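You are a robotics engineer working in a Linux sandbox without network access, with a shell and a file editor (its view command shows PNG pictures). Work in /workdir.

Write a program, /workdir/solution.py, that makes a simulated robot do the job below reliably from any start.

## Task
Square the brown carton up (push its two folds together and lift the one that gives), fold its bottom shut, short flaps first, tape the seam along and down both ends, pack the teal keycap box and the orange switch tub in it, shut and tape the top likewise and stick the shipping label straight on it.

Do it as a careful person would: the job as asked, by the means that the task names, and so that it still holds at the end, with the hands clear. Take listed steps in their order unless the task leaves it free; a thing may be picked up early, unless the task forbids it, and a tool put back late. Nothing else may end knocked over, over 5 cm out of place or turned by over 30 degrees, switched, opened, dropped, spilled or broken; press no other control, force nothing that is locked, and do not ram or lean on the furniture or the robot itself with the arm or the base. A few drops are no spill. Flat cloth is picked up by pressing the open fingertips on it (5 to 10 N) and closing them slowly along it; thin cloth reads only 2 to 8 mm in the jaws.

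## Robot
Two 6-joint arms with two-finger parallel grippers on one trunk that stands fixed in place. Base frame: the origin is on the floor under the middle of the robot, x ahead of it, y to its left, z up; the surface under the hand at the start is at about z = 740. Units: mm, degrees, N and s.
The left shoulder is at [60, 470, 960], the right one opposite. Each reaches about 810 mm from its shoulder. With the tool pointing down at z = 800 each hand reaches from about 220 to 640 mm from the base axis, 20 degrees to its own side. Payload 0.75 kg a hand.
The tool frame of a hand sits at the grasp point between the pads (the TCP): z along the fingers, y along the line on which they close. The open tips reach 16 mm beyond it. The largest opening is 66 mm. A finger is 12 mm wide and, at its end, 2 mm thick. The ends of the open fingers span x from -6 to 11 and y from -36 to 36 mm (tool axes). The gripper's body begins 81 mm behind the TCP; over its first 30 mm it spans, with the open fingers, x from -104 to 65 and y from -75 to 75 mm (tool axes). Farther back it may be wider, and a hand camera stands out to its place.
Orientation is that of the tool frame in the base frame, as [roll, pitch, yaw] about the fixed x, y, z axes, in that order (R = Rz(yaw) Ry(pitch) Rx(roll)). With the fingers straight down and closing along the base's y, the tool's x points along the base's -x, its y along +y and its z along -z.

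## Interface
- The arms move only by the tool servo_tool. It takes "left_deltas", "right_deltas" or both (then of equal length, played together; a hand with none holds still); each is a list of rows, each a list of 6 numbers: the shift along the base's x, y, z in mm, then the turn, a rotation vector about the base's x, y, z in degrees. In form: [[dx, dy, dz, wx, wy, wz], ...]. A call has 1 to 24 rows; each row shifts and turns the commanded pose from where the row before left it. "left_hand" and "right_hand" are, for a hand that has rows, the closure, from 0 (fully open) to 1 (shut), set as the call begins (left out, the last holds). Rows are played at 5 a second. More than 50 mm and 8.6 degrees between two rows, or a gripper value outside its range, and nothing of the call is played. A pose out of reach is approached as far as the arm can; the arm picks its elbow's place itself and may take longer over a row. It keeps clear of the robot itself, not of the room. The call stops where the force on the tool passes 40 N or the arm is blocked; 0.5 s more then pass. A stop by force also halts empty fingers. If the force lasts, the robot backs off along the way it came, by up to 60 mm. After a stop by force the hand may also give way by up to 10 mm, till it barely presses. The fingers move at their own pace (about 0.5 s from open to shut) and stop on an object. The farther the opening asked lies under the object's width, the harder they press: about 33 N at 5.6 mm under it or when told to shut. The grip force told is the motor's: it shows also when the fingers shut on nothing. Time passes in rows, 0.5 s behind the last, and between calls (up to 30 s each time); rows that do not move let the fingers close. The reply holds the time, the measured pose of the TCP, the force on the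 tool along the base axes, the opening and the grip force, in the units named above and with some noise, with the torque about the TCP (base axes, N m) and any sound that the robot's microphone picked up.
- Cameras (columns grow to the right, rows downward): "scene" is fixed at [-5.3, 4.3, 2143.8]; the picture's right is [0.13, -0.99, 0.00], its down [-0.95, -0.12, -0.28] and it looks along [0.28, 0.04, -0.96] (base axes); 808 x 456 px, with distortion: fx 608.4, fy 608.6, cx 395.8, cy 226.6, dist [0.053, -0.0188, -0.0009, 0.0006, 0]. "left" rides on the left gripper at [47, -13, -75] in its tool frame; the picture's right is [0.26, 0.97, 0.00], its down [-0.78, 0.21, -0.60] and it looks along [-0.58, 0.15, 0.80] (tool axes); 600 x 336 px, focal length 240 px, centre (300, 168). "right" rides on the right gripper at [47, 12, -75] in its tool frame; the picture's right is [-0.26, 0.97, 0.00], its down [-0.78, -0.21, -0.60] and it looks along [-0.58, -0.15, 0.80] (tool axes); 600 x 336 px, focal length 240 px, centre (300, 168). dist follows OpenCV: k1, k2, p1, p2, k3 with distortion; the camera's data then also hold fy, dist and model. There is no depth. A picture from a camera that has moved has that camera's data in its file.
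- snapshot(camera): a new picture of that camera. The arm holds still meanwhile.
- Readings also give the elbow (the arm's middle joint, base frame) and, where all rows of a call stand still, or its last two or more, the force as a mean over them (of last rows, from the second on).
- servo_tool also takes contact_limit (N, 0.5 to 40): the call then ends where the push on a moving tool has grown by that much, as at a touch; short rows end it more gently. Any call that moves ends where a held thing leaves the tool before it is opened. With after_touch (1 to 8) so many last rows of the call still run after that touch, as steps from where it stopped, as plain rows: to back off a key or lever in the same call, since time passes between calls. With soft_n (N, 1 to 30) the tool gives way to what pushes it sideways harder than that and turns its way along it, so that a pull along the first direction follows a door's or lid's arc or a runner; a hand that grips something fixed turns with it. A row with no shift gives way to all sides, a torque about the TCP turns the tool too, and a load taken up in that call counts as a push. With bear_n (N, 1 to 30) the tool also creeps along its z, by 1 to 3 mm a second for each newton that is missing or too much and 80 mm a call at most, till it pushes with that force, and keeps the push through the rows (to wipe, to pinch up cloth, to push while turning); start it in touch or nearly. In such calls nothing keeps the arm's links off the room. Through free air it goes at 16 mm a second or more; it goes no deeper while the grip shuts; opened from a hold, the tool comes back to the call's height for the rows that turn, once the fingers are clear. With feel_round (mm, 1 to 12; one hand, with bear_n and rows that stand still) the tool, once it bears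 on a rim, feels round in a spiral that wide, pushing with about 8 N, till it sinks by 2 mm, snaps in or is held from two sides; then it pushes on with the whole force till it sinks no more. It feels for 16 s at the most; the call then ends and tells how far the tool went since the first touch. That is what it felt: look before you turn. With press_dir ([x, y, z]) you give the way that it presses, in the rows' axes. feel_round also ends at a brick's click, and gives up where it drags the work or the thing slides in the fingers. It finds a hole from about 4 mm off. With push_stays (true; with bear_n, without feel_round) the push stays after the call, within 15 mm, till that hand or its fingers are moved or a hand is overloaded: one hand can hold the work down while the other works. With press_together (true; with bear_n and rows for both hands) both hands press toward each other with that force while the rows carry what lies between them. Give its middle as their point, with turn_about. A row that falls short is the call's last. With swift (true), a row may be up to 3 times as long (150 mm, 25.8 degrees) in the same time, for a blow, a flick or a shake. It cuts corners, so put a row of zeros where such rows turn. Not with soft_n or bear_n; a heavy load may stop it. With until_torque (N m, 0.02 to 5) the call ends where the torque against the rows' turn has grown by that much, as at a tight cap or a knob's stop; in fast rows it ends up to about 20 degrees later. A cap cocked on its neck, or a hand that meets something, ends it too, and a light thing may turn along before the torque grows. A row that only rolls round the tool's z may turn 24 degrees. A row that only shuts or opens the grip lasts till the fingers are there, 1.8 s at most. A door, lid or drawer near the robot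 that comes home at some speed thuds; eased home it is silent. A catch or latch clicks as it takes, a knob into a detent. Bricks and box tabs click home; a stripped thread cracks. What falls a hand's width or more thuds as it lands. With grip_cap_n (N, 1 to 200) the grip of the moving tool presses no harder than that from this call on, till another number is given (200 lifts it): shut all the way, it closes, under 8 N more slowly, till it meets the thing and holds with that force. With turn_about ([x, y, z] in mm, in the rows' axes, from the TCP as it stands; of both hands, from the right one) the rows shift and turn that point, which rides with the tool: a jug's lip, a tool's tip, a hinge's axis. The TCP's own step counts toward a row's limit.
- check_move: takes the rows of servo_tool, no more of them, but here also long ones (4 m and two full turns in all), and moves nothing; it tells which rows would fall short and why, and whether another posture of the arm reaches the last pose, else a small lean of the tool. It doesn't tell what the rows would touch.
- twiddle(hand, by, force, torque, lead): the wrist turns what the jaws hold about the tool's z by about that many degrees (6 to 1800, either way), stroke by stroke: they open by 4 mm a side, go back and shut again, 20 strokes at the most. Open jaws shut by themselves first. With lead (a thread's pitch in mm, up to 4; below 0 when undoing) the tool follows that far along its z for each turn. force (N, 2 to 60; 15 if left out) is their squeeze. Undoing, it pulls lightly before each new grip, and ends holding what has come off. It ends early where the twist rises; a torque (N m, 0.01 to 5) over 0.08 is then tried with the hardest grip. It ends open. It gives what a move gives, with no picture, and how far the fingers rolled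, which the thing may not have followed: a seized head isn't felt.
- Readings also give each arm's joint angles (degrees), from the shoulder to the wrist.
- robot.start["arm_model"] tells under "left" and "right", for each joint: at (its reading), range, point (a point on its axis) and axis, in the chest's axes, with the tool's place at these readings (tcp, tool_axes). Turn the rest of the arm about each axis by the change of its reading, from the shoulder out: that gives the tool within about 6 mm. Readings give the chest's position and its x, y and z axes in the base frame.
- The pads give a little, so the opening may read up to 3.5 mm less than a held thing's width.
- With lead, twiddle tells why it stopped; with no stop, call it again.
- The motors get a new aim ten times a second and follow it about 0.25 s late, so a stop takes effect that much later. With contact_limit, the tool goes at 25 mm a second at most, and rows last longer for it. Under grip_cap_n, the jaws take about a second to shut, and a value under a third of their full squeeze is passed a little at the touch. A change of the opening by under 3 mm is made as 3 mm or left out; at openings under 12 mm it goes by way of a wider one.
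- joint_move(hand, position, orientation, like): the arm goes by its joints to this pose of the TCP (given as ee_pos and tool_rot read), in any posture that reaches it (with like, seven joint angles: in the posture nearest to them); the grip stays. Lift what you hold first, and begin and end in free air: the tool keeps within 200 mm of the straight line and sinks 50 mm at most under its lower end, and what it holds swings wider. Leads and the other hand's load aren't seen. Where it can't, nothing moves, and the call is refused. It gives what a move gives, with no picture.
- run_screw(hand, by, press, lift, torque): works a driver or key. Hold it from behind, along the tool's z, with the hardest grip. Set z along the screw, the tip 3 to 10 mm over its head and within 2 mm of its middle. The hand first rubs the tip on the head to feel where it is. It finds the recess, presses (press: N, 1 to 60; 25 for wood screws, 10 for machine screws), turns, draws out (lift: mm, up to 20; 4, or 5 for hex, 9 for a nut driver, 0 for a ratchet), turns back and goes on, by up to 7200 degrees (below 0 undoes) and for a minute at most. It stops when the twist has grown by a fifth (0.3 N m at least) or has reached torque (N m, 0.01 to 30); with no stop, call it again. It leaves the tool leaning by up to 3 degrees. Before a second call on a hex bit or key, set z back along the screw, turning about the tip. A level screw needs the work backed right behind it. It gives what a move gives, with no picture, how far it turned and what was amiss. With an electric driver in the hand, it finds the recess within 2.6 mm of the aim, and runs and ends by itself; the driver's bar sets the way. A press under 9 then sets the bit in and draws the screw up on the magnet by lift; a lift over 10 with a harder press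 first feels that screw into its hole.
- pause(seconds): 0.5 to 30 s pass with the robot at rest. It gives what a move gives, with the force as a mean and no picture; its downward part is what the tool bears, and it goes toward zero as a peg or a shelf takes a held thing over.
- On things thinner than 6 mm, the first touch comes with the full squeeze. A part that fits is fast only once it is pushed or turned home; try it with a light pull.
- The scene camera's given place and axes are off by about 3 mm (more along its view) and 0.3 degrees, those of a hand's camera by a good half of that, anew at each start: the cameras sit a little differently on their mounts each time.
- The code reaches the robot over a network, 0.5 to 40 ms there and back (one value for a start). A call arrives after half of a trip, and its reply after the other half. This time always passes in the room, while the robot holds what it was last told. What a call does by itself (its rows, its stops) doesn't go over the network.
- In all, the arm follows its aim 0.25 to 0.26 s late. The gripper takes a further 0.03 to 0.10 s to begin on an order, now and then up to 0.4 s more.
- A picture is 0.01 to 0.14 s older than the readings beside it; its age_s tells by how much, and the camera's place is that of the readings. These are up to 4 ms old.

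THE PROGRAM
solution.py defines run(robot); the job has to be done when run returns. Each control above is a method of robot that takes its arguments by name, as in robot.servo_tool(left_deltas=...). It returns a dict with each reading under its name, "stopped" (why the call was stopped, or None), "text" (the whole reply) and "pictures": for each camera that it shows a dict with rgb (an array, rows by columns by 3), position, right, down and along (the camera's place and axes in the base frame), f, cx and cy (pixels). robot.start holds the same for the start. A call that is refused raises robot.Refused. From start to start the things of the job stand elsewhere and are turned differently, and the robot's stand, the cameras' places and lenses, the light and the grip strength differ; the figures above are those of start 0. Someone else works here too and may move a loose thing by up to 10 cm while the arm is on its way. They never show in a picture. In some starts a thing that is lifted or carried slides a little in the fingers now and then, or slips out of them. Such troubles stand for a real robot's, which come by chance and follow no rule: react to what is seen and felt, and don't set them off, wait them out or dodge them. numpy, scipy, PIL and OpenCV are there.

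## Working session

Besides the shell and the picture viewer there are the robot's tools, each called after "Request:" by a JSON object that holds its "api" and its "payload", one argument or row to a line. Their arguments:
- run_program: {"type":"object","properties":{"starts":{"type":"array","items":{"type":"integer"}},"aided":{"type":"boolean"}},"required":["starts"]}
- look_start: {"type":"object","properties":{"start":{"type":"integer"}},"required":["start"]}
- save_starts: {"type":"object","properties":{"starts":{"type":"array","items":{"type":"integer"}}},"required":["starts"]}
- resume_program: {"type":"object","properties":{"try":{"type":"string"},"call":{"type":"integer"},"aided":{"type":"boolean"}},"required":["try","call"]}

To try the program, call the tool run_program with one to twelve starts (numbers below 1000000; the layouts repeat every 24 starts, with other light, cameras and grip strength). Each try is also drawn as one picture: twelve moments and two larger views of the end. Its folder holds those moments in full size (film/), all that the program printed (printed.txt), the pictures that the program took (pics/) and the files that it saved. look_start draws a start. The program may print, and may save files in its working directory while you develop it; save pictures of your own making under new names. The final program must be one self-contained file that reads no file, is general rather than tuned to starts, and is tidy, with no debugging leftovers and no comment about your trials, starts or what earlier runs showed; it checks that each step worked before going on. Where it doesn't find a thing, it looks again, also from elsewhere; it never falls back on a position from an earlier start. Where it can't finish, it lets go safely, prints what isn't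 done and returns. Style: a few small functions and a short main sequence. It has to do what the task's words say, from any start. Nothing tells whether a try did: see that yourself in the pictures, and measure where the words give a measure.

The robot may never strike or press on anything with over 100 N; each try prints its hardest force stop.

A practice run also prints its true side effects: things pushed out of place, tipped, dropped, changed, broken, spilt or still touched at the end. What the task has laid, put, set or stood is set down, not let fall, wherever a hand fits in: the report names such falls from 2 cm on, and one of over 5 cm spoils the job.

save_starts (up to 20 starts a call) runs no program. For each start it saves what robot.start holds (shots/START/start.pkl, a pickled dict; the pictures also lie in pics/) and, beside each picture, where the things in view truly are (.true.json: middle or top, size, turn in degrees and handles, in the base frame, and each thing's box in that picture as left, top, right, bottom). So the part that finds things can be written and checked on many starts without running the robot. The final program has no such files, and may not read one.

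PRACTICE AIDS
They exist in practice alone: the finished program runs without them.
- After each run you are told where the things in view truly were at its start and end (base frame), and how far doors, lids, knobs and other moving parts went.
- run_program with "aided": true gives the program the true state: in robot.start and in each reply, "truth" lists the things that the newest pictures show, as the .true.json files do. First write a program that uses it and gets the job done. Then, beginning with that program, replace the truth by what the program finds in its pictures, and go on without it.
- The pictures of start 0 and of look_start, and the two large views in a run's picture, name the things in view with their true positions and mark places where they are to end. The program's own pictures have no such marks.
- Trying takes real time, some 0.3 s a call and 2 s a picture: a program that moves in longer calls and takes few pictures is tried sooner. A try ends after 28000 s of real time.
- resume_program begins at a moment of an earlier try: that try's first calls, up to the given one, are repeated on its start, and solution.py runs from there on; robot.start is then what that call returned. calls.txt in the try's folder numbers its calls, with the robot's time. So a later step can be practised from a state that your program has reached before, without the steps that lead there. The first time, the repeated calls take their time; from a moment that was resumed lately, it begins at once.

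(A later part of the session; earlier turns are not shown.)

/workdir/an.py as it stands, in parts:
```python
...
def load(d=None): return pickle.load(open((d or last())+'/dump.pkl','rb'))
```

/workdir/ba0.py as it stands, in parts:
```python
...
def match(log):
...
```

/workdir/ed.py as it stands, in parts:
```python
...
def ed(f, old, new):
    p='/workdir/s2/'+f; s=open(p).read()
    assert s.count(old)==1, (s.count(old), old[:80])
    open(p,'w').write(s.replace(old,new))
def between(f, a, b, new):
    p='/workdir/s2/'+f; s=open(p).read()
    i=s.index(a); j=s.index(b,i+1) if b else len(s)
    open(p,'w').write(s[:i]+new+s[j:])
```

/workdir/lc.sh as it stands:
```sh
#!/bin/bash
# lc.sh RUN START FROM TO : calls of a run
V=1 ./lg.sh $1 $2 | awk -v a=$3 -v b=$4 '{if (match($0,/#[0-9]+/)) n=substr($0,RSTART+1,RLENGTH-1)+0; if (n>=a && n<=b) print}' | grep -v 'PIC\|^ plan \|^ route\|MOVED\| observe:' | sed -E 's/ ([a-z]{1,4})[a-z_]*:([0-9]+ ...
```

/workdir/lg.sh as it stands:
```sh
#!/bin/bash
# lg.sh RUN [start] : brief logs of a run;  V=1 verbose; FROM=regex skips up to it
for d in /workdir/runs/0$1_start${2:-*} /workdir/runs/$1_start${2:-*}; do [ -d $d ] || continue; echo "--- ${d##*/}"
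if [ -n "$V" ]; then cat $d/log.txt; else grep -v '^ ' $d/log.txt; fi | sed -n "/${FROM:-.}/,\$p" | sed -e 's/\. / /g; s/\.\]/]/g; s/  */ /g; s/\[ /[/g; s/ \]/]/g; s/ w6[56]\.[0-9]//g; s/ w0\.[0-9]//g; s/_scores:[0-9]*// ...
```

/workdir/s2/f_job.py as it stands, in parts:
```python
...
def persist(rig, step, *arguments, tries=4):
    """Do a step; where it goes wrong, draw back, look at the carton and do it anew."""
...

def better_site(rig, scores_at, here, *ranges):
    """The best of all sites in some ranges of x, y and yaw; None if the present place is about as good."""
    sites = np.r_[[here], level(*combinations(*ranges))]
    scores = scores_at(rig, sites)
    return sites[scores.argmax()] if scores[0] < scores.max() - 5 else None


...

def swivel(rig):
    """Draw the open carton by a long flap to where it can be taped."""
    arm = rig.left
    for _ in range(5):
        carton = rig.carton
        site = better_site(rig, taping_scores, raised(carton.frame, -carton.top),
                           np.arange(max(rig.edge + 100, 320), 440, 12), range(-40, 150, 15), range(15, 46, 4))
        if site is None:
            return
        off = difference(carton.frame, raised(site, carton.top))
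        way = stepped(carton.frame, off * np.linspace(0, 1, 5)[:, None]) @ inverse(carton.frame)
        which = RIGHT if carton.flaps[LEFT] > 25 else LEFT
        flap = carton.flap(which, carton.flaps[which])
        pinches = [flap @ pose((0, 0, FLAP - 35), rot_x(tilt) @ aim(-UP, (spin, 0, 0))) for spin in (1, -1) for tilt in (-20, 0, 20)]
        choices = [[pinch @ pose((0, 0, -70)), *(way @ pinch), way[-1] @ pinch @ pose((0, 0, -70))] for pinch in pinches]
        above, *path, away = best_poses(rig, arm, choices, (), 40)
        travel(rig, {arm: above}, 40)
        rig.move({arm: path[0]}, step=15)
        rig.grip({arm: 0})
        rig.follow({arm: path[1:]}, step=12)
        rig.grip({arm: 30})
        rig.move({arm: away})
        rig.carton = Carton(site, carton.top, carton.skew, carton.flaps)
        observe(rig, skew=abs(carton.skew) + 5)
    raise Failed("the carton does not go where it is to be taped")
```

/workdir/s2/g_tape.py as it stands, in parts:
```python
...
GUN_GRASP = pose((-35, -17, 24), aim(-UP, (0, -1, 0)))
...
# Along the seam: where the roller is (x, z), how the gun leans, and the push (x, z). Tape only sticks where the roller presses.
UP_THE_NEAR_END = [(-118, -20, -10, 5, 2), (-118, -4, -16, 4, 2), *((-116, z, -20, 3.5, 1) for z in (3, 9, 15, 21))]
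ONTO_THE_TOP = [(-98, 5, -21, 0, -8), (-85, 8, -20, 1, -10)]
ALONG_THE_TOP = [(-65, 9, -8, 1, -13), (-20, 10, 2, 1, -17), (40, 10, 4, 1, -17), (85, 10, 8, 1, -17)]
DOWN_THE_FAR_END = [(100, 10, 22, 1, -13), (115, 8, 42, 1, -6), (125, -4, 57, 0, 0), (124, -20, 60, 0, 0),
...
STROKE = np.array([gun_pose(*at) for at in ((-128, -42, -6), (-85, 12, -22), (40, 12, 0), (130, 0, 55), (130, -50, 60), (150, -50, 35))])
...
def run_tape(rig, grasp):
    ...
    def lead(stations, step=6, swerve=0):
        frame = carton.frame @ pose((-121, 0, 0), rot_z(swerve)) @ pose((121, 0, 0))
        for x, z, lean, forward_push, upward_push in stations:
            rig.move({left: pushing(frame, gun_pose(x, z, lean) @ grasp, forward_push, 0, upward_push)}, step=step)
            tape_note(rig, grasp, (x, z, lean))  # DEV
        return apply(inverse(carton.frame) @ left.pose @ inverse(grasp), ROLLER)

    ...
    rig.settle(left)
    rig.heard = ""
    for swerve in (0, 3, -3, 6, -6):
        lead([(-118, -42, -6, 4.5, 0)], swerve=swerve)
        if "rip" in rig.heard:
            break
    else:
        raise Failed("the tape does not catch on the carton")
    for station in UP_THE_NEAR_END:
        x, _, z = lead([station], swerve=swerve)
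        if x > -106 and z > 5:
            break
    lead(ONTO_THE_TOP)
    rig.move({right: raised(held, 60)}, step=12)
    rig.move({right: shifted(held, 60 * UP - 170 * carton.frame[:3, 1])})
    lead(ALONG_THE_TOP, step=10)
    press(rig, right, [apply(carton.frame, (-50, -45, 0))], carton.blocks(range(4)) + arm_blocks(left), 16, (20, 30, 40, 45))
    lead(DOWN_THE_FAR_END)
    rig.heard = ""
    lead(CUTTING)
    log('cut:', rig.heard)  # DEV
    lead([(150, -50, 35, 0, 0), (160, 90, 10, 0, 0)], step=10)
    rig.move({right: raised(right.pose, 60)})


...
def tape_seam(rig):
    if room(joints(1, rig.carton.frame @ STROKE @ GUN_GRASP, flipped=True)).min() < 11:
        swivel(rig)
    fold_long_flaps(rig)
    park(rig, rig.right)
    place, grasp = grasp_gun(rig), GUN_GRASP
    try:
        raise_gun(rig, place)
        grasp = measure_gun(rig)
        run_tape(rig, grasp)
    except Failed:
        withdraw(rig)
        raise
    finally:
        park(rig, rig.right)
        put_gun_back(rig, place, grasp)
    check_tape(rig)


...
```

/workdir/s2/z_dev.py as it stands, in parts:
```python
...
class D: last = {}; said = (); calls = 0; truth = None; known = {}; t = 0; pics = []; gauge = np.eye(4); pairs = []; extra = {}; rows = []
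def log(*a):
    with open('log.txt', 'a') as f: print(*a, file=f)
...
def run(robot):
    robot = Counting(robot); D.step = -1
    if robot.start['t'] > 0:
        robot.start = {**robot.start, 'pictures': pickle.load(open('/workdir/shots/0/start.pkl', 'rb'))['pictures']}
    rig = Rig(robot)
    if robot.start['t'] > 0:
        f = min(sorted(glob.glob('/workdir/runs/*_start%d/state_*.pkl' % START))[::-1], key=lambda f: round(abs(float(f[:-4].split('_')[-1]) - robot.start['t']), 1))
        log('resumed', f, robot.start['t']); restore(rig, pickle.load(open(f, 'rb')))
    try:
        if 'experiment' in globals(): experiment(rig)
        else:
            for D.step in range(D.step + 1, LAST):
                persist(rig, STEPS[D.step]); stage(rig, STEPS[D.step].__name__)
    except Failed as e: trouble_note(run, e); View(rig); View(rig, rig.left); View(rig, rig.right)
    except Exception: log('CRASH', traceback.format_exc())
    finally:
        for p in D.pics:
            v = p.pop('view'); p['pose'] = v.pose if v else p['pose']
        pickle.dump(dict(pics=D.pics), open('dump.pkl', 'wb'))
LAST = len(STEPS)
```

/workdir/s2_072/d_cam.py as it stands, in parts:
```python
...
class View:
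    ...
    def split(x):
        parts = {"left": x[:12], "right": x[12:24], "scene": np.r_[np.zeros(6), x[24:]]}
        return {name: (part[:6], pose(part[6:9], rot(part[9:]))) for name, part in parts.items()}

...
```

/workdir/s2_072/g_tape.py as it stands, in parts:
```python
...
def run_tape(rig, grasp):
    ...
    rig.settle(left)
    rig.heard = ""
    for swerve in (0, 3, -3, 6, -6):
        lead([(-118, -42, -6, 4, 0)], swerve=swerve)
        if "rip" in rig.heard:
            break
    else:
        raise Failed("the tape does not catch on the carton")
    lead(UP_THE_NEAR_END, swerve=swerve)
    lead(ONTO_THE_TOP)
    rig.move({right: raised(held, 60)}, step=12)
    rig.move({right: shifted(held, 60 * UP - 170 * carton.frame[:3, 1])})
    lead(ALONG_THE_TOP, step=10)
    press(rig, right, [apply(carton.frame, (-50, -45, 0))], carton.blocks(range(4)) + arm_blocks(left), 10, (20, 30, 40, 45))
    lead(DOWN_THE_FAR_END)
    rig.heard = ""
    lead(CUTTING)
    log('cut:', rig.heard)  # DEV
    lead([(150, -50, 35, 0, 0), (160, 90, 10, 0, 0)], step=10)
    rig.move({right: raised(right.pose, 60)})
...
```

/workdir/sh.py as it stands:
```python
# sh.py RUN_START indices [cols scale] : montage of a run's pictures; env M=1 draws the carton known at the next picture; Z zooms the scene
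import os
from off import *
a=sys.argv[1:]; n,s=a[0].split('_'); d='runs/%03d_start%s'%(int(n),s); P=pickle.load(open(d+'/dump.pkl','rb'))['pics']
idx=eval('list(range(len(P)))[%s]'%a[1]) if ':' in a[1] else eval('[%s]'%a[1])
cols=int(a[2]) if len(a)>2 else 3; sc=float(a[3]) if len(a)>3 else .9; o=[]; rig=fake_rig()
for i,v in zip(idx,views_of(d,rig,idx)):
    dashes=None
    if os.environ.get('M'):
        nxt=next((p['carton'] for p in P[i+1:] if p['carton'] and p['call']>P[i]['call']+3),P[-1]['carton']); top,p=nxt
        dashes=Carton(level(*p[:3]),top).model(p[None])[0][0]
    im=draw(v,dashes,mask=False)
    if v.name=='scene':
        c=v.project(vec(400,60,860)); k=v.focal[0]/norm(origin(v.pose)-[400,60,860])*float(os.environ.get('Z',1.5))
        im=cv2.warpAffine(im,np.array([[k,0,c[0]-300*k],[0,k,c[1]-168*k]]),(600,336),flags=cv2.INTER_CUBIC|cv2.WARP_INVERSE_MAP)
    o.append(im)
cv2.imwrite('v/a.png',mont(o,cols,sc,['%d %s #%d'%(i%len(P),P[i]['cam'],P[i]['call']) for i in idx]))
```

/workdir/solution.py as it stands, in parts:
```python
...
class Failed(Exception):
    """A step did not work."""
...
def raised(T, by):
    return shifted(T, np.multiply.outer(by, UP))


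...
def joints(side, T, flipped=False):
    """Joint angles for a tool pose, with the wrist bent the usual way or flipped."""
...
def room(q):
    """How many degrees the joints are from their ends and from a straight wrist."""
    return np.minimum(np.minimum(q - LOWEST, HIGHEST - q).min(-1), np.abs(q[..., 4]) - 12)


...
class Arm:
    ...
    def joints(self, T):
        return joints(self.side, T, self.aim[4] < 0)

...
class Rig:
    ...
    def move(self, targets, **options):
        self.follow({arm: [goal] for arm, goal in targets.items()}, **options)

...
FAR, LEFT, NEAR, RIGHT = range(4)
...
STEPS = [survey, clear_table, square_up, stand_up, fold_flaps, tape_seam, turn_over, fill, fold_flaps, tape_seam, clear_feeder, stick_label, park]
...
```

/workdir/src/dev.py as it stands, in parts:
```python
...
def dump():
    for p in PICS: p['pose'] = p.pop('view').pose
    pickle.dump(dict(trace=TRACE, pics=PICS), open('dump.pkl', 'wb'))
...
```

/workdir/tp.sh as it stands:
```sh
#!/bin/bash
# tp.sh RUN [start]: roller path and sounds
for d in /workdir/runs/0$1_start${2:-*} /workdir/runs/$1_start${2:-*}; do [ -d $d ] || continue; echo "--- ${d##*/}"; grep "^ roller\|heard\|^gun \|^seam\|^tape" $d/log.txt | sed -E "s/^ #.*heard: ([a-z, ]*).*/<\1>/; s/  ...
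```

View /workdir/v/a.png

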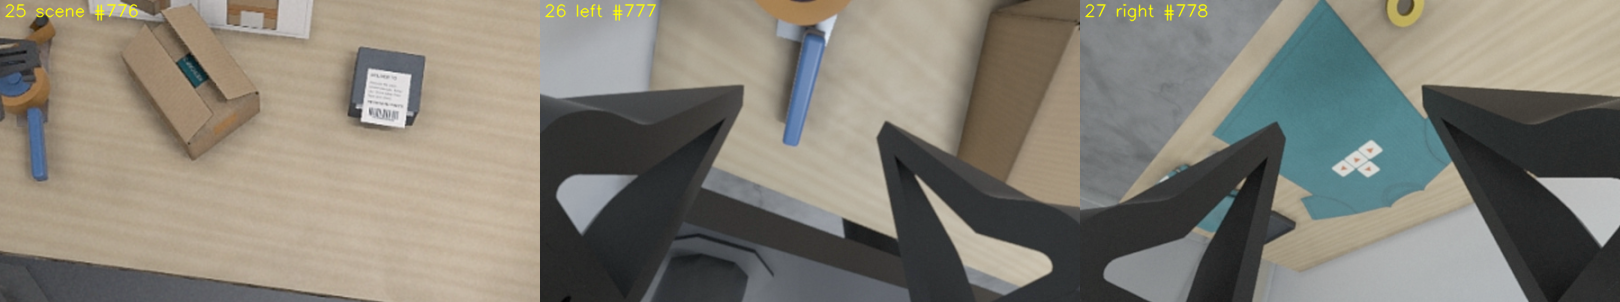

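```bash
cd /workdir; W=135 ./lc.sh 77 0 584 600 | grep -v '^ roller' | sed 's/ btf.*//'; python3 - <<'EOF'
import pickle
d=pickle.load(open('/workdir/runs/077_start0/dump.pkl','rb'))['pics']
for t in d[6]['truth']: print({k:v for k,v in t.items() if k not in('box',)})
EOF
```

```text
 #584 hold1763 r[390 52 908] e[0 0 0] F[-6 -12 -2] slip[2 -4 -2]
 #585 hold1764 r[386 55 869] e[-4 2 -4] F[0 0 6] slip[2 -4 -2]
 #586 hold1765 r[386 53 848] e[-4 1 -6] F[0 1 18] w55.4 slip[2 -4 -2]
seam [0 -1.3 -1.1] 0.31 height -6
 #588 run1797 l[193 -71 1031] e[-1 0 -5] F[0 -1 0] w21.8 slip[2 -4 -2]
 #589 run1797 l[201 -64 970] e[0 2 -4] F[0 -1 0] w21.8 slip[2 -4 -2]
 #590 run1799 l[204 -66 974] e[3 0 0] F[-1 0 -10] w21.8 slip[3 -4 -2]
 #591 run1799 l[201 -66 975] e[0 0 1] F[1 -9 -9] w21.8 slip[3 -4 -2]
 #592 run1802 l[213 -60 975] e[0 0 1] F[-4 -9 -9] w22.0 slip[3 -4 -2] ['heard: rip']
 #593 run1808 l[207 -66 995] e[6 0 4] F[-2 -2 -10] w22.3 slip[4 -5 -2]
 #594 run1808 l[194 -73 1006] e[8 2 6] F[-1 0 -9] w22.3 slip[4 -5 -2] ['heard: rip']
 #595 run1811 l[189 -72 1001] e[-2 0 0] F[0 -4 -3] w22.3 slip[4 -4 -2]
 #596 run1811 l[190 -67 991] e[-15 -3 -14] F[-4 -10 -7] w22.3 slip[4 -5 -2]
 #597 run1812 r[389 54 915] e[-1 2 2] F[0 0 -3] w56.0 slip[5 -6 -2]
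 #598 run1813 r[474 -94 912] e[1 1 -2] F[8 7 0] w56.0 slip[5 -5 -2]
 #599 run1814 l[252 -36 1000] e[-1 1 -22] F[0 -9 -8] w22.0 slip[6 -6 -3]
 #600 run1814 l[318 1 1001] e[-2 2 -31] F[1 -6 -9] w21.8 slip[6 -6 -3]
{'name': 'brown carton', 'centre': [320.0, 100.0, 787.0], 'size': [210.0, 91.0, 4.0], 'yaw': 29.0, 'tilt': 90, 'foot_top_z': [742.0, 833.0]}
{'name': 'teal keycap box', 'centre': [378.0, 15.0, 763.0], 'size': [130.0, 50.0, 32.0], 'yaw': 30.0, 'tilt': 0, 'foot_top_z': [747.0, 779.0]}
{'name': 'brown carton inside', 'top': [357.0, 33.0, 748.0], 'size': [198.0, 138.0], 'yaw': 29.0}
{'name': 'orange switch tub', 'centre': [345.0, 66.0, 774.0], 'size': [54.0, 54.0, 62.0], 'yaw': -131.0, 'tilt': 0, 'foot_top_z': [743.0, 806.0]}
{'name': 'shipping label', 'centre': [541.0, -128.0, 815.0], 'size': [76.0, 100.0, 0.0], 'yaw': -92.0, 'tilt': 0, 'foot_top_z': [814.0, 816.0]}
{'name': 'brown carton right top flap', 'centre': [420.0, 66.0, 829.0], 'handles': [[395.0, 51.0, 829.0]], 'moves': 'turns', 'axis': [0.52, -0.85, 0.0], 'pivot': [453.0, 86.0, 829.0], 'now': 90.0, 'shut_open': [90.0, 0.0]}
{'name': 'brown carton back top flap', 'centre': [381.0, 2.0, 833.0], 'handles': [[367.0, 29.0, 833.0]], 'moves': 'turns', 'axis': [-0.88, -0.48, 0.0], 'pivot': [399.0, -31.0, 833.0], 'now': 90.3, 'shut_open': [90.0, 0.0]}
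{'name': 'brown carton front top flap', 'centre': [338.0, 67.0, 834.0], 'handles': [[352.0, 41.0, 834.0]], 'moves': 'turns', 'axis': [0.88, 0.48, 0.0], 'pivot': [320.0, 100.0, 833.0], 'now': 89.3, 'shut_open': [90.0, 0.0]}
{'name': 'blue tape gun', 'centre': [158.0, -75.0, 1032.0], 'size': [307.0, 125.0, 58.0], 'yaw': 14.0, 'tilt': 92, 'foot_top_z': [872.0, 1192.0], 'handles': [[163.0, -70.0, 1127.0]]}
{'name': 'brown carton right wall', 'centre': [453.0, 86.0, 787.0], 'moves': 'turns', 'axis': [0.0, 0.0, -1.0], 'pivot': [413.0, 149.0, 787.0], 'now': 87.4, 'shut_open': [90.0, 0.0]}
{'name': 'brown carton back wall', 'centre': [399.0, -31.0, 787.0], 'moves': 'turns', 'axis': [0.0, 0.0, -1.0], 'pivot': [490.0, 21.0, 787.0], 'now': 92.6, 'shut_open': [90.0, 0.0]}
{'name': 'brown carton left top flap', 'centre': [298.0, 3.0, 829.0], 'handles': [[324.0, 18.0, 829.0]], 'moves': 'turns', 'axis': [-0.52, 0.85, 0.0], 'pivot': [266.0, -17.0, 829.0], 'now': 90.0, 'shut_open': [90.0, 0.0]}
{'name': 'brown carton right bottom flap', 'centre': [420.0, 66.0, 745.0], 'handles': [[383.0, 71.0, 745.0]], 'moves': 'turns', 'axis': [-0.52, 0.85, 0.0], 'pivot': [453.0, 86.0, 746.0], 'now': 89.7, 'shut_open': [90.0, 0.0]}
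{'name': 'brown carton left wall', 'centre': [266.0, -17.0, 788.0], 'moves': 'turns', 'axis': [0.0, 0.0, -1.0], 'pivot': [306.0, -80.0, 787.0], 'now': 87.4, 'shut_open': [90.0, 0.0]}
{'name': 'label feeder', 'centre': [574.0, -129.0, 777.0], 'size': [120.0, 118.0, 75.0], 'yaw': -92.0, 'tilt': 0, 'foot_top_z': [740.0, 815.0]}
{'name': 'carton leaflet', 'centre': [741.0, 226.0, 873.0], 'size': [420.0, 193.0, 265.0], 'yaw': -94.0, 'tilt': 0, 'foot_top_z': [740.0, 1005.0]}
```

```bash
cd /workdir; python3 - <<'EOF'
from ed import *
between('g_tape.py', 'UP_THE_NEAR_END = ', 'ALONG_THE_TOP = ', '''UP_THE_NEAR_END = [(-118, -20, -10, 5, 2), (-117, 0, -16, 3.5, 3)]
ONTO_THE_TOP = [(-113, 11, -20, 2, 2), (-101, 13, -22, 1, 0), (-93, 6, -21, 0, -8)]
''')
between('g_tape.py', '    for station in UP_THE_NEAR_END:', '    rig.move({right: raised(held, 60)}', '''    lead(UP_THE_NEAR_END, swerve=swerve)
    if lead(ONTO_THE_TOP)[2] < 3:
        raise Failed("the tape gun does not get onto the carton")
''')
ed('g_tape.py', '''    lead(ALONG_THE_TOP, step=10)
''', '''    for station in ALONG_THE_TOP:
        if abs(lead([station], step=10)[2] - 11) > 11:
            raise Failed("the tape gun runs off the seam")
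''')
ed('g_tape.py', '''    if room(joints(1, rig.carton.frame @ STROKE @ GUN_GRASP, flipped=True)).min() < 11:
        swivel(rig)
''', '''    if rig.carton.flaps[[LEFT, RIGHT]].min() < 75:
        swivel(rig, tolerance=14)
''')
ed('f_job.py', 'def better_site(rig, scores_at, here, *ranges):', 'def better_site(rig, scores_at, here, *ranges, tolerance=5):')
ed('f_job.py', 'scores.max() - 5 else None', 'scores.max() - tolerance else None')
ed('f_job.py', 'def swivel(rig):', 'def swivel(rig, tolerance=5):')
ed('f_job.py', 'range(-40, 150, 15), range(15, 46, 4))', 'range(-40, 150, 15), range(15, 46, 4), tolerance=tolerance)')
ed('z_dev.py', "persist(rig, STEPS[D.step]);", "persist(rig, STEPS[D.step], tries=TRIES);")
ed('z_dev.py', "LAST = len(STEPS)", "LAST = len(STEPS); TRIES = 4")
EOF
./mk.sh 10; echo "TRIES = 1" >> solution.py
```

```text
(no output)
```

Request:
{"api": "resume_program", "payload": {
  "try": "076_start0",
  "call": 554,
  "aided": true
}}

```text
start 0: the program ran to its end; ended at 1094 s after 90 calls; force stops 0; side effects: none; picture: runs/078_start0/film.png
truly, at the start (base frame, mm): teal keycap box middle [318.0, -242.0, 756.0], turned 125.0 degrees; brown carton inside top [330.0, 211.0, 818.0], turned -69.0 degrees; orange switch tub middle [425.0, -81.0, 771.0], turned -147.0 degrees; shipping label middle [541.0, -128.0, 815.0], turned -92.0 degrees; brown carton left wall middle [357.0, 254.0, 748.0], turned to 2.0 degrees (shut 90.0, open 0.0); brown carton back bottom flap middle [342.0, 56.0, 751.0], turned to 0.0 degrees (shut 90.0, open 0.0); brown carton left bottom flap middle [282.0, 225.0, 748.0], turned to 0.0 degrees (shut 90.0, open 0.0); brown carton left top flap middle [431.0, 282.0, 748.0], turned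 to 0.0 degrees (shut 90.0, open 0.0); brown carton front bottom flap middle [289.0, 196.0, 742.0], turned to 0.0 degrees (shut 90.0, open 0.0); brown carton front top flap middle [446.0, 255.0, 742.0], turned to 0.0 degrees (shut 90.0, open 0.0); brown carton back wall middle [420.0, 85.0, 751.0], turned to 178.0 degrees (shut 90.0, open 0.0); brown carton back top flap middle [499.0, 115.0, 751.0], turned to 0.0 degrees (shut 90.0, open 0.0); label feeder middle [574.0, -129.0, 777.0], turned -92.0 degrees; blue tape gun middle [443.0, 502.0, 769.0], turned 17.0 degrees; carton leaflet middle [741.0, 226.0, 873.0], turned -94.0 degrees
truly, at the end (base frame, mm): brown carton middle [319.0, 100.0, 787.0], turned 29.0 degrees; shipping label middle [541.0, -128.0, 815.0], turned -92.0 degrees; brown carton right top flap middle [420.0, 65.0, 829.0], turned to 90.0 degrees (shut 90.0, open 0.0); brown carton left top flap middle [297.0, 3.0, 829.0], turned to 90.0 degrees (shut 90.0, open 0.0); brown carton right wall middle [452.0, 85.0, 787.0], turned to 87.4 degrees (shut 90.0, open 0.0); carton leaflet middle [741.0, 226.0, 873.0], turned -94.0 degrees; brown carton back top flap middle [380.0, 2.0, 833.0], turned to 90.3 degrees (shut 90.0, open 0.0); brown carton front top flap middle [337.0, 66.0, 833.0], turned to 90.2 degrees (shut 90.0, open 0.0); brown carton left wall middle [265.0, -17.0, 787.0], turned to 87.4 degrees (shut 90.0, open 0.0); brown carton back wall middle [398.0, -32.0, 787.0], turned to 92.6 degrees (shut 90.0, open 0.0); blue tape gun middle [458.0, 508.0, 769.0], turned 18.0 degrees
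truly, parts that move: brown carton left wall turns from 90 (shut) to 0 (open) degrees: 2 at the start, 2 to 87.4 on the way, 87.4 at the end; brown carton back bottom flap turns from 90 (shut) to 0 (open) degrees: 0 at the start, 0 to 0 on the way, 0 at the end; brown carton left bottom flap turns from 90 (shut) to 0 (open) degrees: 0 at the start, 0 to 0 on the way, 0 at the end; brown carton left top flap turns from 90 (shut) to 0 (open) degrees: 0 at the start, 0 to 90 on the way, 90 at the end; brown carton front bottom flap turns from 90 (shut) to 0 (open) degrees: 0 at the start, 0 to 0 on the way, 0 at the end; brown carton front top flap turns from 90 (shut) to 0 (open) degrees: 0 at the start, 0 to 90.3 on the way, 90.2 at the end; brown carton back wall turns from 90 (shut) to 0 (open) degrees: 178 at the start, 92.6 to 178 on the way, 92.6 at the end; brown carton back top flap turns from 90 (shut) to 0 (open) degrees: 0 at the start, 0 to 90.3 on the way, 90.3 at the end
```

```bash
cd /workdir; ./tp.sh 78; ./lg.sh 78 | grep -v '^gun\|^seam\|^tape'; python3 sh.py 78_0 -3:
```

```text
--- 078_start0

gun q0.41 [-2.5 2 -6.8 0.6 -0.8 0.7] true [-0.6 0.2 -1.6] roller err [2.5 -3.9 1.2] seam [0 -1.4 -0.7] 0.31 height -5 (-140,20,-6)[-138 1 16] (-130,-42,-6)[-129 2 -46] <r> (-118,-42,-6)[-112 2 -45] (-118,-20,-10)[-107 -2 -16] (-117,0,-16)[-103 -2 7] (-113,11,-20)[-102 -1 16] (-101,13,-22)[-97 2 14] <r> (-93,6,-21)[-99 -1 8] <r> (-65,9,-8)[-68 1 7] <r> (-20,10,2)[-24 2 7] <r,r> (40,10,4)[38 2 7] <r> (85,10,8)[83 2 7] <r> (100,10,22)[104 3 6] (115,8,42)[123 6 -1] (125,-4,57)[123 1 -4] <r> (124,-20,60)[122 -0 -18] (119,-20,60)[119 -1 -18] <r> (119,-50,58)[119 -1 -42] <r> (119,-50,42)[119 -0 -46] <snap> (119,-50,36)[121 1 -47] (119,-50,30)[122 1 -47] (150,-50,35)[149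 1 -51] (160,90,10)[162 1 89]
tape [0 0 0 0 0 0 0 0 0 41 43 38] [44 47 50 50 52 52 51 47 45 42 40] [19 31 32 32 31 30 33 39 0 0 0 0] seen [0 1.6 0.1] 
--- 078_start0
resumed /workdir/runs/076_start0/state_915.10.pkl 915.1
site taping [356.9 35.9] 29 [4, 13, 20, 17, 8, 20] score -2 here -2
find tape gun m0.49 q0.34 [443 508] 16 err [1.4 1.1] -0.4
cut: rip snap
carton #637 P7 q0.23 [356 34 29 -2 84 39 86 92] true [356 35 29 -2 90 90 90 90]
TROUBLE tape_seam the tape does not hold the flaps #637 [('tape_seam', 1856), ('check_tape', 1837)]
TROUBLE run the tape does not hold the flaps #641 [('tape_seam', 1856), ('check_tape', 1837)]
```

View /workdir/v/a.png

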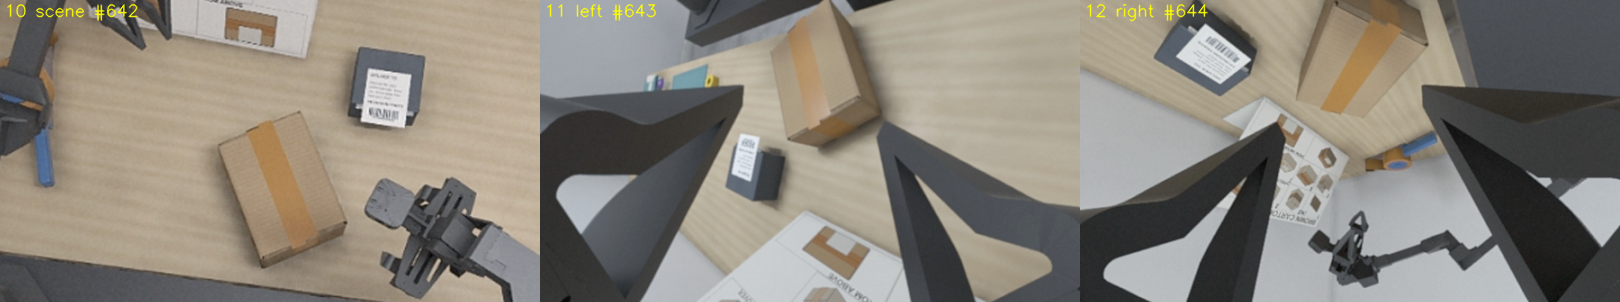

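```bash
cd /workdir; python3 - <<'EOF'
import cv2, numpy as np, glob
f=sorted(glob.glob('runs/078_start0/pics/*.png'))[-3:]; print(f)
s,l,r=[cv2.imread(x) for x in f]
def crop(im,x,y,w,h): return cv2.resize(im[y:y+h,x:x+w],(520,520),interpolation=cv2.INTER_CUBIC)
cv2.imwrite('v/a.png',np.hstack([crop(l,230,0,180,180),crop(r,230,0,170,170)]))
EOF
```

```text
['runs/078_start0/pics/696_scene.png', 'runs/078_start0/pics/697_left.png', 'runs/078_start0/pics/698_right.png']
```

View /workdir/v/a.png

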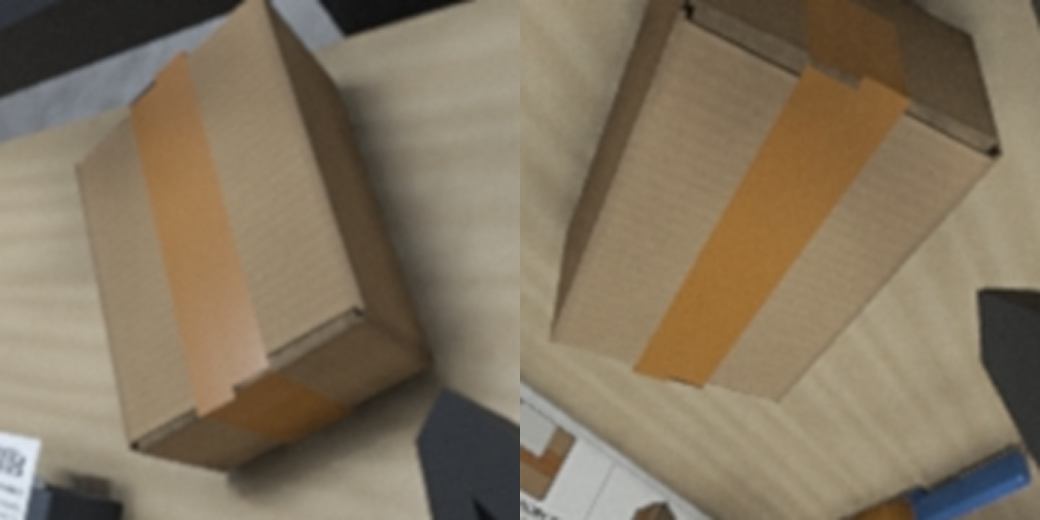

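```bash
cd /workdir; cat > qs.py <<'EOF'
import re,glob,sys,numpy as np
rows=[]
for f in sorted(glob.glob('runs/*/log.txt')):
    n=int(f[5:8])
    if n<int(sys.argv[1]): continue
    for l in open(f):
        m=re.match(r'carton #(\d+) P\d+ q([\d.]+) \[(.*?)\] true \[(.*?)\]',l)
        if m:
            a=np.array(m[3].split(),float); b=np.array(m[4].split(),float)
            e=np.abs(a-b); rows.append((float(m[2]),f[5:-8],m[1],np.hypot(*e[:2]),e[2],e[3],np.nanmax(np.r_[0,e[[5,7]]]),np.nanmax(np.r_[0,e[[4,6]]]),np.nanmin(np.r_[99,b[[5,7]]])>80))
rows.sort()
print(len(rows))
for r in rows:
    if r[0]<0.25 or r[3]>5 or r[4]>3 or r[6]>12 or r[7]>15: print('%.2f %s #%s pos%.0f yaw%.0f skew%.0f long%.0f short%.0f %s'%(*r[:8],'shut' if r[8] else ''))
EOF
python3 qs.py 72
```

```text
173
0.11 072_start2 #221 pos16 yaw2 skew1 long93 short87 
0.12 072_start2 #237 pos228 yaw24 skew9 long90 short85 
0.13 072_start2 #199 pos7 yaw1 skew0 long95 short85 
0.13 072_start2 #215 pos15 yaw0 skew1 long93 short89 
0.15 072_start2 #205 pos11 yaw0 skew1 long80 short88 
0.15 072_start2 #231 pos13 yaw0 skew2 long94 short89 
0.17 072_start4 #282 pos4 yaw1 skew2 long16 short76 
0.19 072_start4 #311 pos10 yaw0 skew7 long35 short3 
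0.19 072_start4 #327 pos10 yaw1 skew8 long35 short4 
0.20 072_start4 #317 pos8 yaw1 skew9 long36 short1 
0.20 072_start4 #333 pos7 yaw2 skew9 long33 short2 
0.20 072_start4 #343 pos10 yaw2 skew14 long35 short2 
0.21 075_start4 #231 pos16 yaw2 skew11 long22 short8 
0.22 076_start0 #634 pos2 yaw0 skew3 long2 short5 shut
0.23 072_start4 #288 pos7 yaw1 skew0 long7 short75 
0.23 072_start4 #356 pos8 yaw1 skew8 long15 short2 
0.23 078_start0 #637 pos1 yaw0 skew0 long51 short6 shut
0.24 075_start0 #338 pos1 yaw0 skew0 long3 short5 shut
0.24 075_start0 #382 pos3 yaw0 skew1 long2 short2 
0.28 075_start3 #194 pos19 yaw0 skew18 long2 short0 
0.28 075_start5 #182 pos21 yaw0 skew19 long4 short0 
0.29 077_start0 #636 pos0 yaw0 skew2 long40 short3 
0.30 075_start0 #184 pos22 yaw1 skew20 long4 short0 
```

```bash
cd /workdir; grep -H MOVED runs/07[1-6]*/log.txt | sed -E 's/runs.0//; s/.log.txt//; s/array\(//g; s/, dtype=int32\)//g; s/\.0//g; s/  +/ /g' | cut -c1-170 | head -30; cat runs/07[1-5]*/printed.txt | sort | uniq -c | sort -rn | head -20
```

```text
72_start0:MOVED brown carton ([301, 105, 861], 216) [267, 100, 861] #217 start_long_flaps:1471 [[102, -88, 109], [ -66, -164, 110]]
72_start0:MOVED brown carton back wall ([389, -21, 862], 216) [347, -31, 861] #217 start_long_flaps:1471 [[ 14, 37, 108], [-154, -38, 109]]
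72_start0:MOVED brown carton ([244, 125, 861], 243) [218, 141, 861] #244 start_long_flaps:1472 [[103, -66, 83], [ -51, -184, 115]]
72_start0:MOVED brown carton back wall ([355, 19, 863], 243) [355, 72, 861] #244 start_long_flaps:1472 [[-7, 39, 81], [-162, -78, 113]]
72_start0:MOVED brown carton ([249, 129, 861], 316) [224, 147, 861] #317 start_long_flaps:1472 [[101, -68, 83], [ -54, -181, 114]]
72_start0:MOVED brown carton back wall ([353, 87, 861], 342) [337, 125, 863] #343 start_long_flaps:1472 [[-16, 42, 80], [-118, -120, 113]]
72_start0:MOVED brown carton ([303, 104, 861], 391) [270, 98, 861] #392 start_long_flaps:1471 [[ 99, -90, 107], [ -70, -163, 114]]
72_start0:MOVED brown carton back wall ([390, -22, 863], 391) [350, -33, 861] #392 start_long_flaps:1471 [[ 12, 35, 105], [-157, -37, 112]]
72_start0:MOVED brown carton back wall ([356, 15, 862], 413) [355, 63, 861] #414 start_long_flaps:1472 [[-9, 36, 81], [-163, -82, 111]]
72_start0:MOVED brown carton back wall ([355, 15, 861], 482) [356, 60, 861] #483 start_long_flaps:1472 [[-3, 40, 83], [-153, -75, 111]]
72_start0:MOVED brown carton back wall ([352, 84, 862], 507) [329, 128, 861] #508 start_long_flaps:1472 [[-26, 29, 80], [-116, -131, 111]]
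72_start3:MOVED brown carton ([326, 84, 861], 223) [286, 77, 861] #224 start_long_flaps:1471 [[ 98, -98, 107], [ -71, -161, 114]]
72_start3:MOVED brown carton ([328, 86, 861], 295) [293, 83, 861] #296 start_long_flaps:1471 [[ 92, -100, 107], [ -72, -163, 115]]
72_start3:MOVED brown carton back wall ([407, -46, 861], 295) [368, -51, 861] #296 start_long_flaps:1471 [[ 13, 31, 107], [-151, -31, 115]]
72_start3:MOVED brown carton ([333, 84, 861], 398) [311, 111, 861] #399 start_long_flaps:1472 [[ 78, -84, 73], [ -79, -166, 113]]
72_start3:MOVED brown carton back wall ([406, -51, 861], 398) [390, -21, 861] #399 start_long_flaps:1472 [[ 5, 50, 73], [-152, -31, 113]]
72_start3:MOVED brown carton ([311, 111, 861], 399) [285, 131, 861] #400 start_long_flaps:1472 [[ 100, -110, 59], [ -57, -193, 114]]
72_start3:MOVED brown carton back wall ([390, -21, 861], 399) [375, 7, 861] #400 start_long_flaps:1472 [[21, 21, 59], [-136, -61, 114]]
72_start3:MOVED brown carton back wall ([352, 87, 864], 447) [334, 125, 864] #448 start_long_flaps:1472 [[-18, 41, 77], [-106, -126, 109]]
72_start3:MOVED brown carton ([328, 82, 861], 499) [296, 80, 861] #500 start_long_flaps:1471 [[ 93, -99, 106], [ -74, -162, 115]]
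72_start3:MOVED brown carton back wall ([406, -50, 861], 499) [371, -54, 861] #500 start_long_flaps:1471 [[ 15, 32, 106], [-152, -30, 115]]
72_start3:MOVED brown carton ([279, 94, 861], 504) [266, 33, 861] #505 observe:989 [[ 75, 81, 294], [ 79, -257, 293]]
72_start3:MOVED brown carton back wall ([361, -36, 861], 504) [384, -65, 861] #505 observe:989 [[ -6, 211, 294], [ -2, -127, 293]]
72_start4:MOVED brown carton ([356, 86, 861], 246) [299, 84, 861] #247 start_long_flaps:1471 [[ 87, -106, 109], [ -83, -155, 112]]
72_start4:MOVED brown carton back wall ([421, -53, 861], 246) [360, -56, 861] #247 start_long_flaps:1471 [[ 22, 32, 109], [-148, -16, 112]]
72_start4:MOVED brown carton back wall ([354, 22, 871], 302) [345, 69, 871] #303 start_long_flaps:1472 [[-23, 24, 77], [-140, -113, 100]]
72_start4:MOVED brown carton ([321, 151, 861], 407) [297, 174, 861] #408 start_long_flaps:1472 [[ 92, -83, 82], [ -77, -161, 114]]
72_start4:MOVED brown carton back wall ([395, 16, 861], 407) [384, 47, 861] #408 start_long_flaps:1472 [[18, 51, 82], [-151, -26, 114]]
72_start4:MOVED brown carton ([324, 145, 862], 464) [353, 121, 861] #465 push_flaps:1432 [[ 21, -22, 55], [100, -99, 58]]
72_start4:MOVED brown carton back wall ([428, 32, 858], 464) [461, 11, 858] #465 push_flaps:1432 [[-82, 90, 59], [-3, 13, 62]]
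      6 the carton is not to be seen standing: trying again
      4 the long flaps do not fold over the short ones: trying again
      4 the carton is not to be seen as it should be: trying again
      4 a move fell short (stopped in row 4 (left hand): the force on the tool passed its limit at 40 N): trying again
      3 the tape gun does not stay in one place: trying again
      3 the right hand cannot get to where it is needed: trying again
      3 the keycap box does not stay in one place: trying again
      2 the tape does not catch on the carton: trying again
      2 the robot refused a move: it found no way there; nothing moved: trying again
      2 a move was stopped: out of reach: trying again
      2 a move fell short (stopped in row 3 (left hand): the force on the tool passed its limit at 43 N): trying again
      1 the right arm does not reach [336. -21. 966.]: trying again
      1 the right arm does not reach [334.  64. 926.]: trying again
      1 the right arm does not reach [332.  32. 926.]: trying again
      1 the right arm does not reach [321.  69. 928.]: trying again
      1 the right arm does not reach [319.  22. 941.]: trying again
      1 the right arm does not reach [318.  26. 966.]: trying again
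      1 the right arm does not reach [315.  47. 941.]: trying again
      1 the long flap is not between the fingers: trying again
      1 the keycap box is not in the fingers: trying again
```

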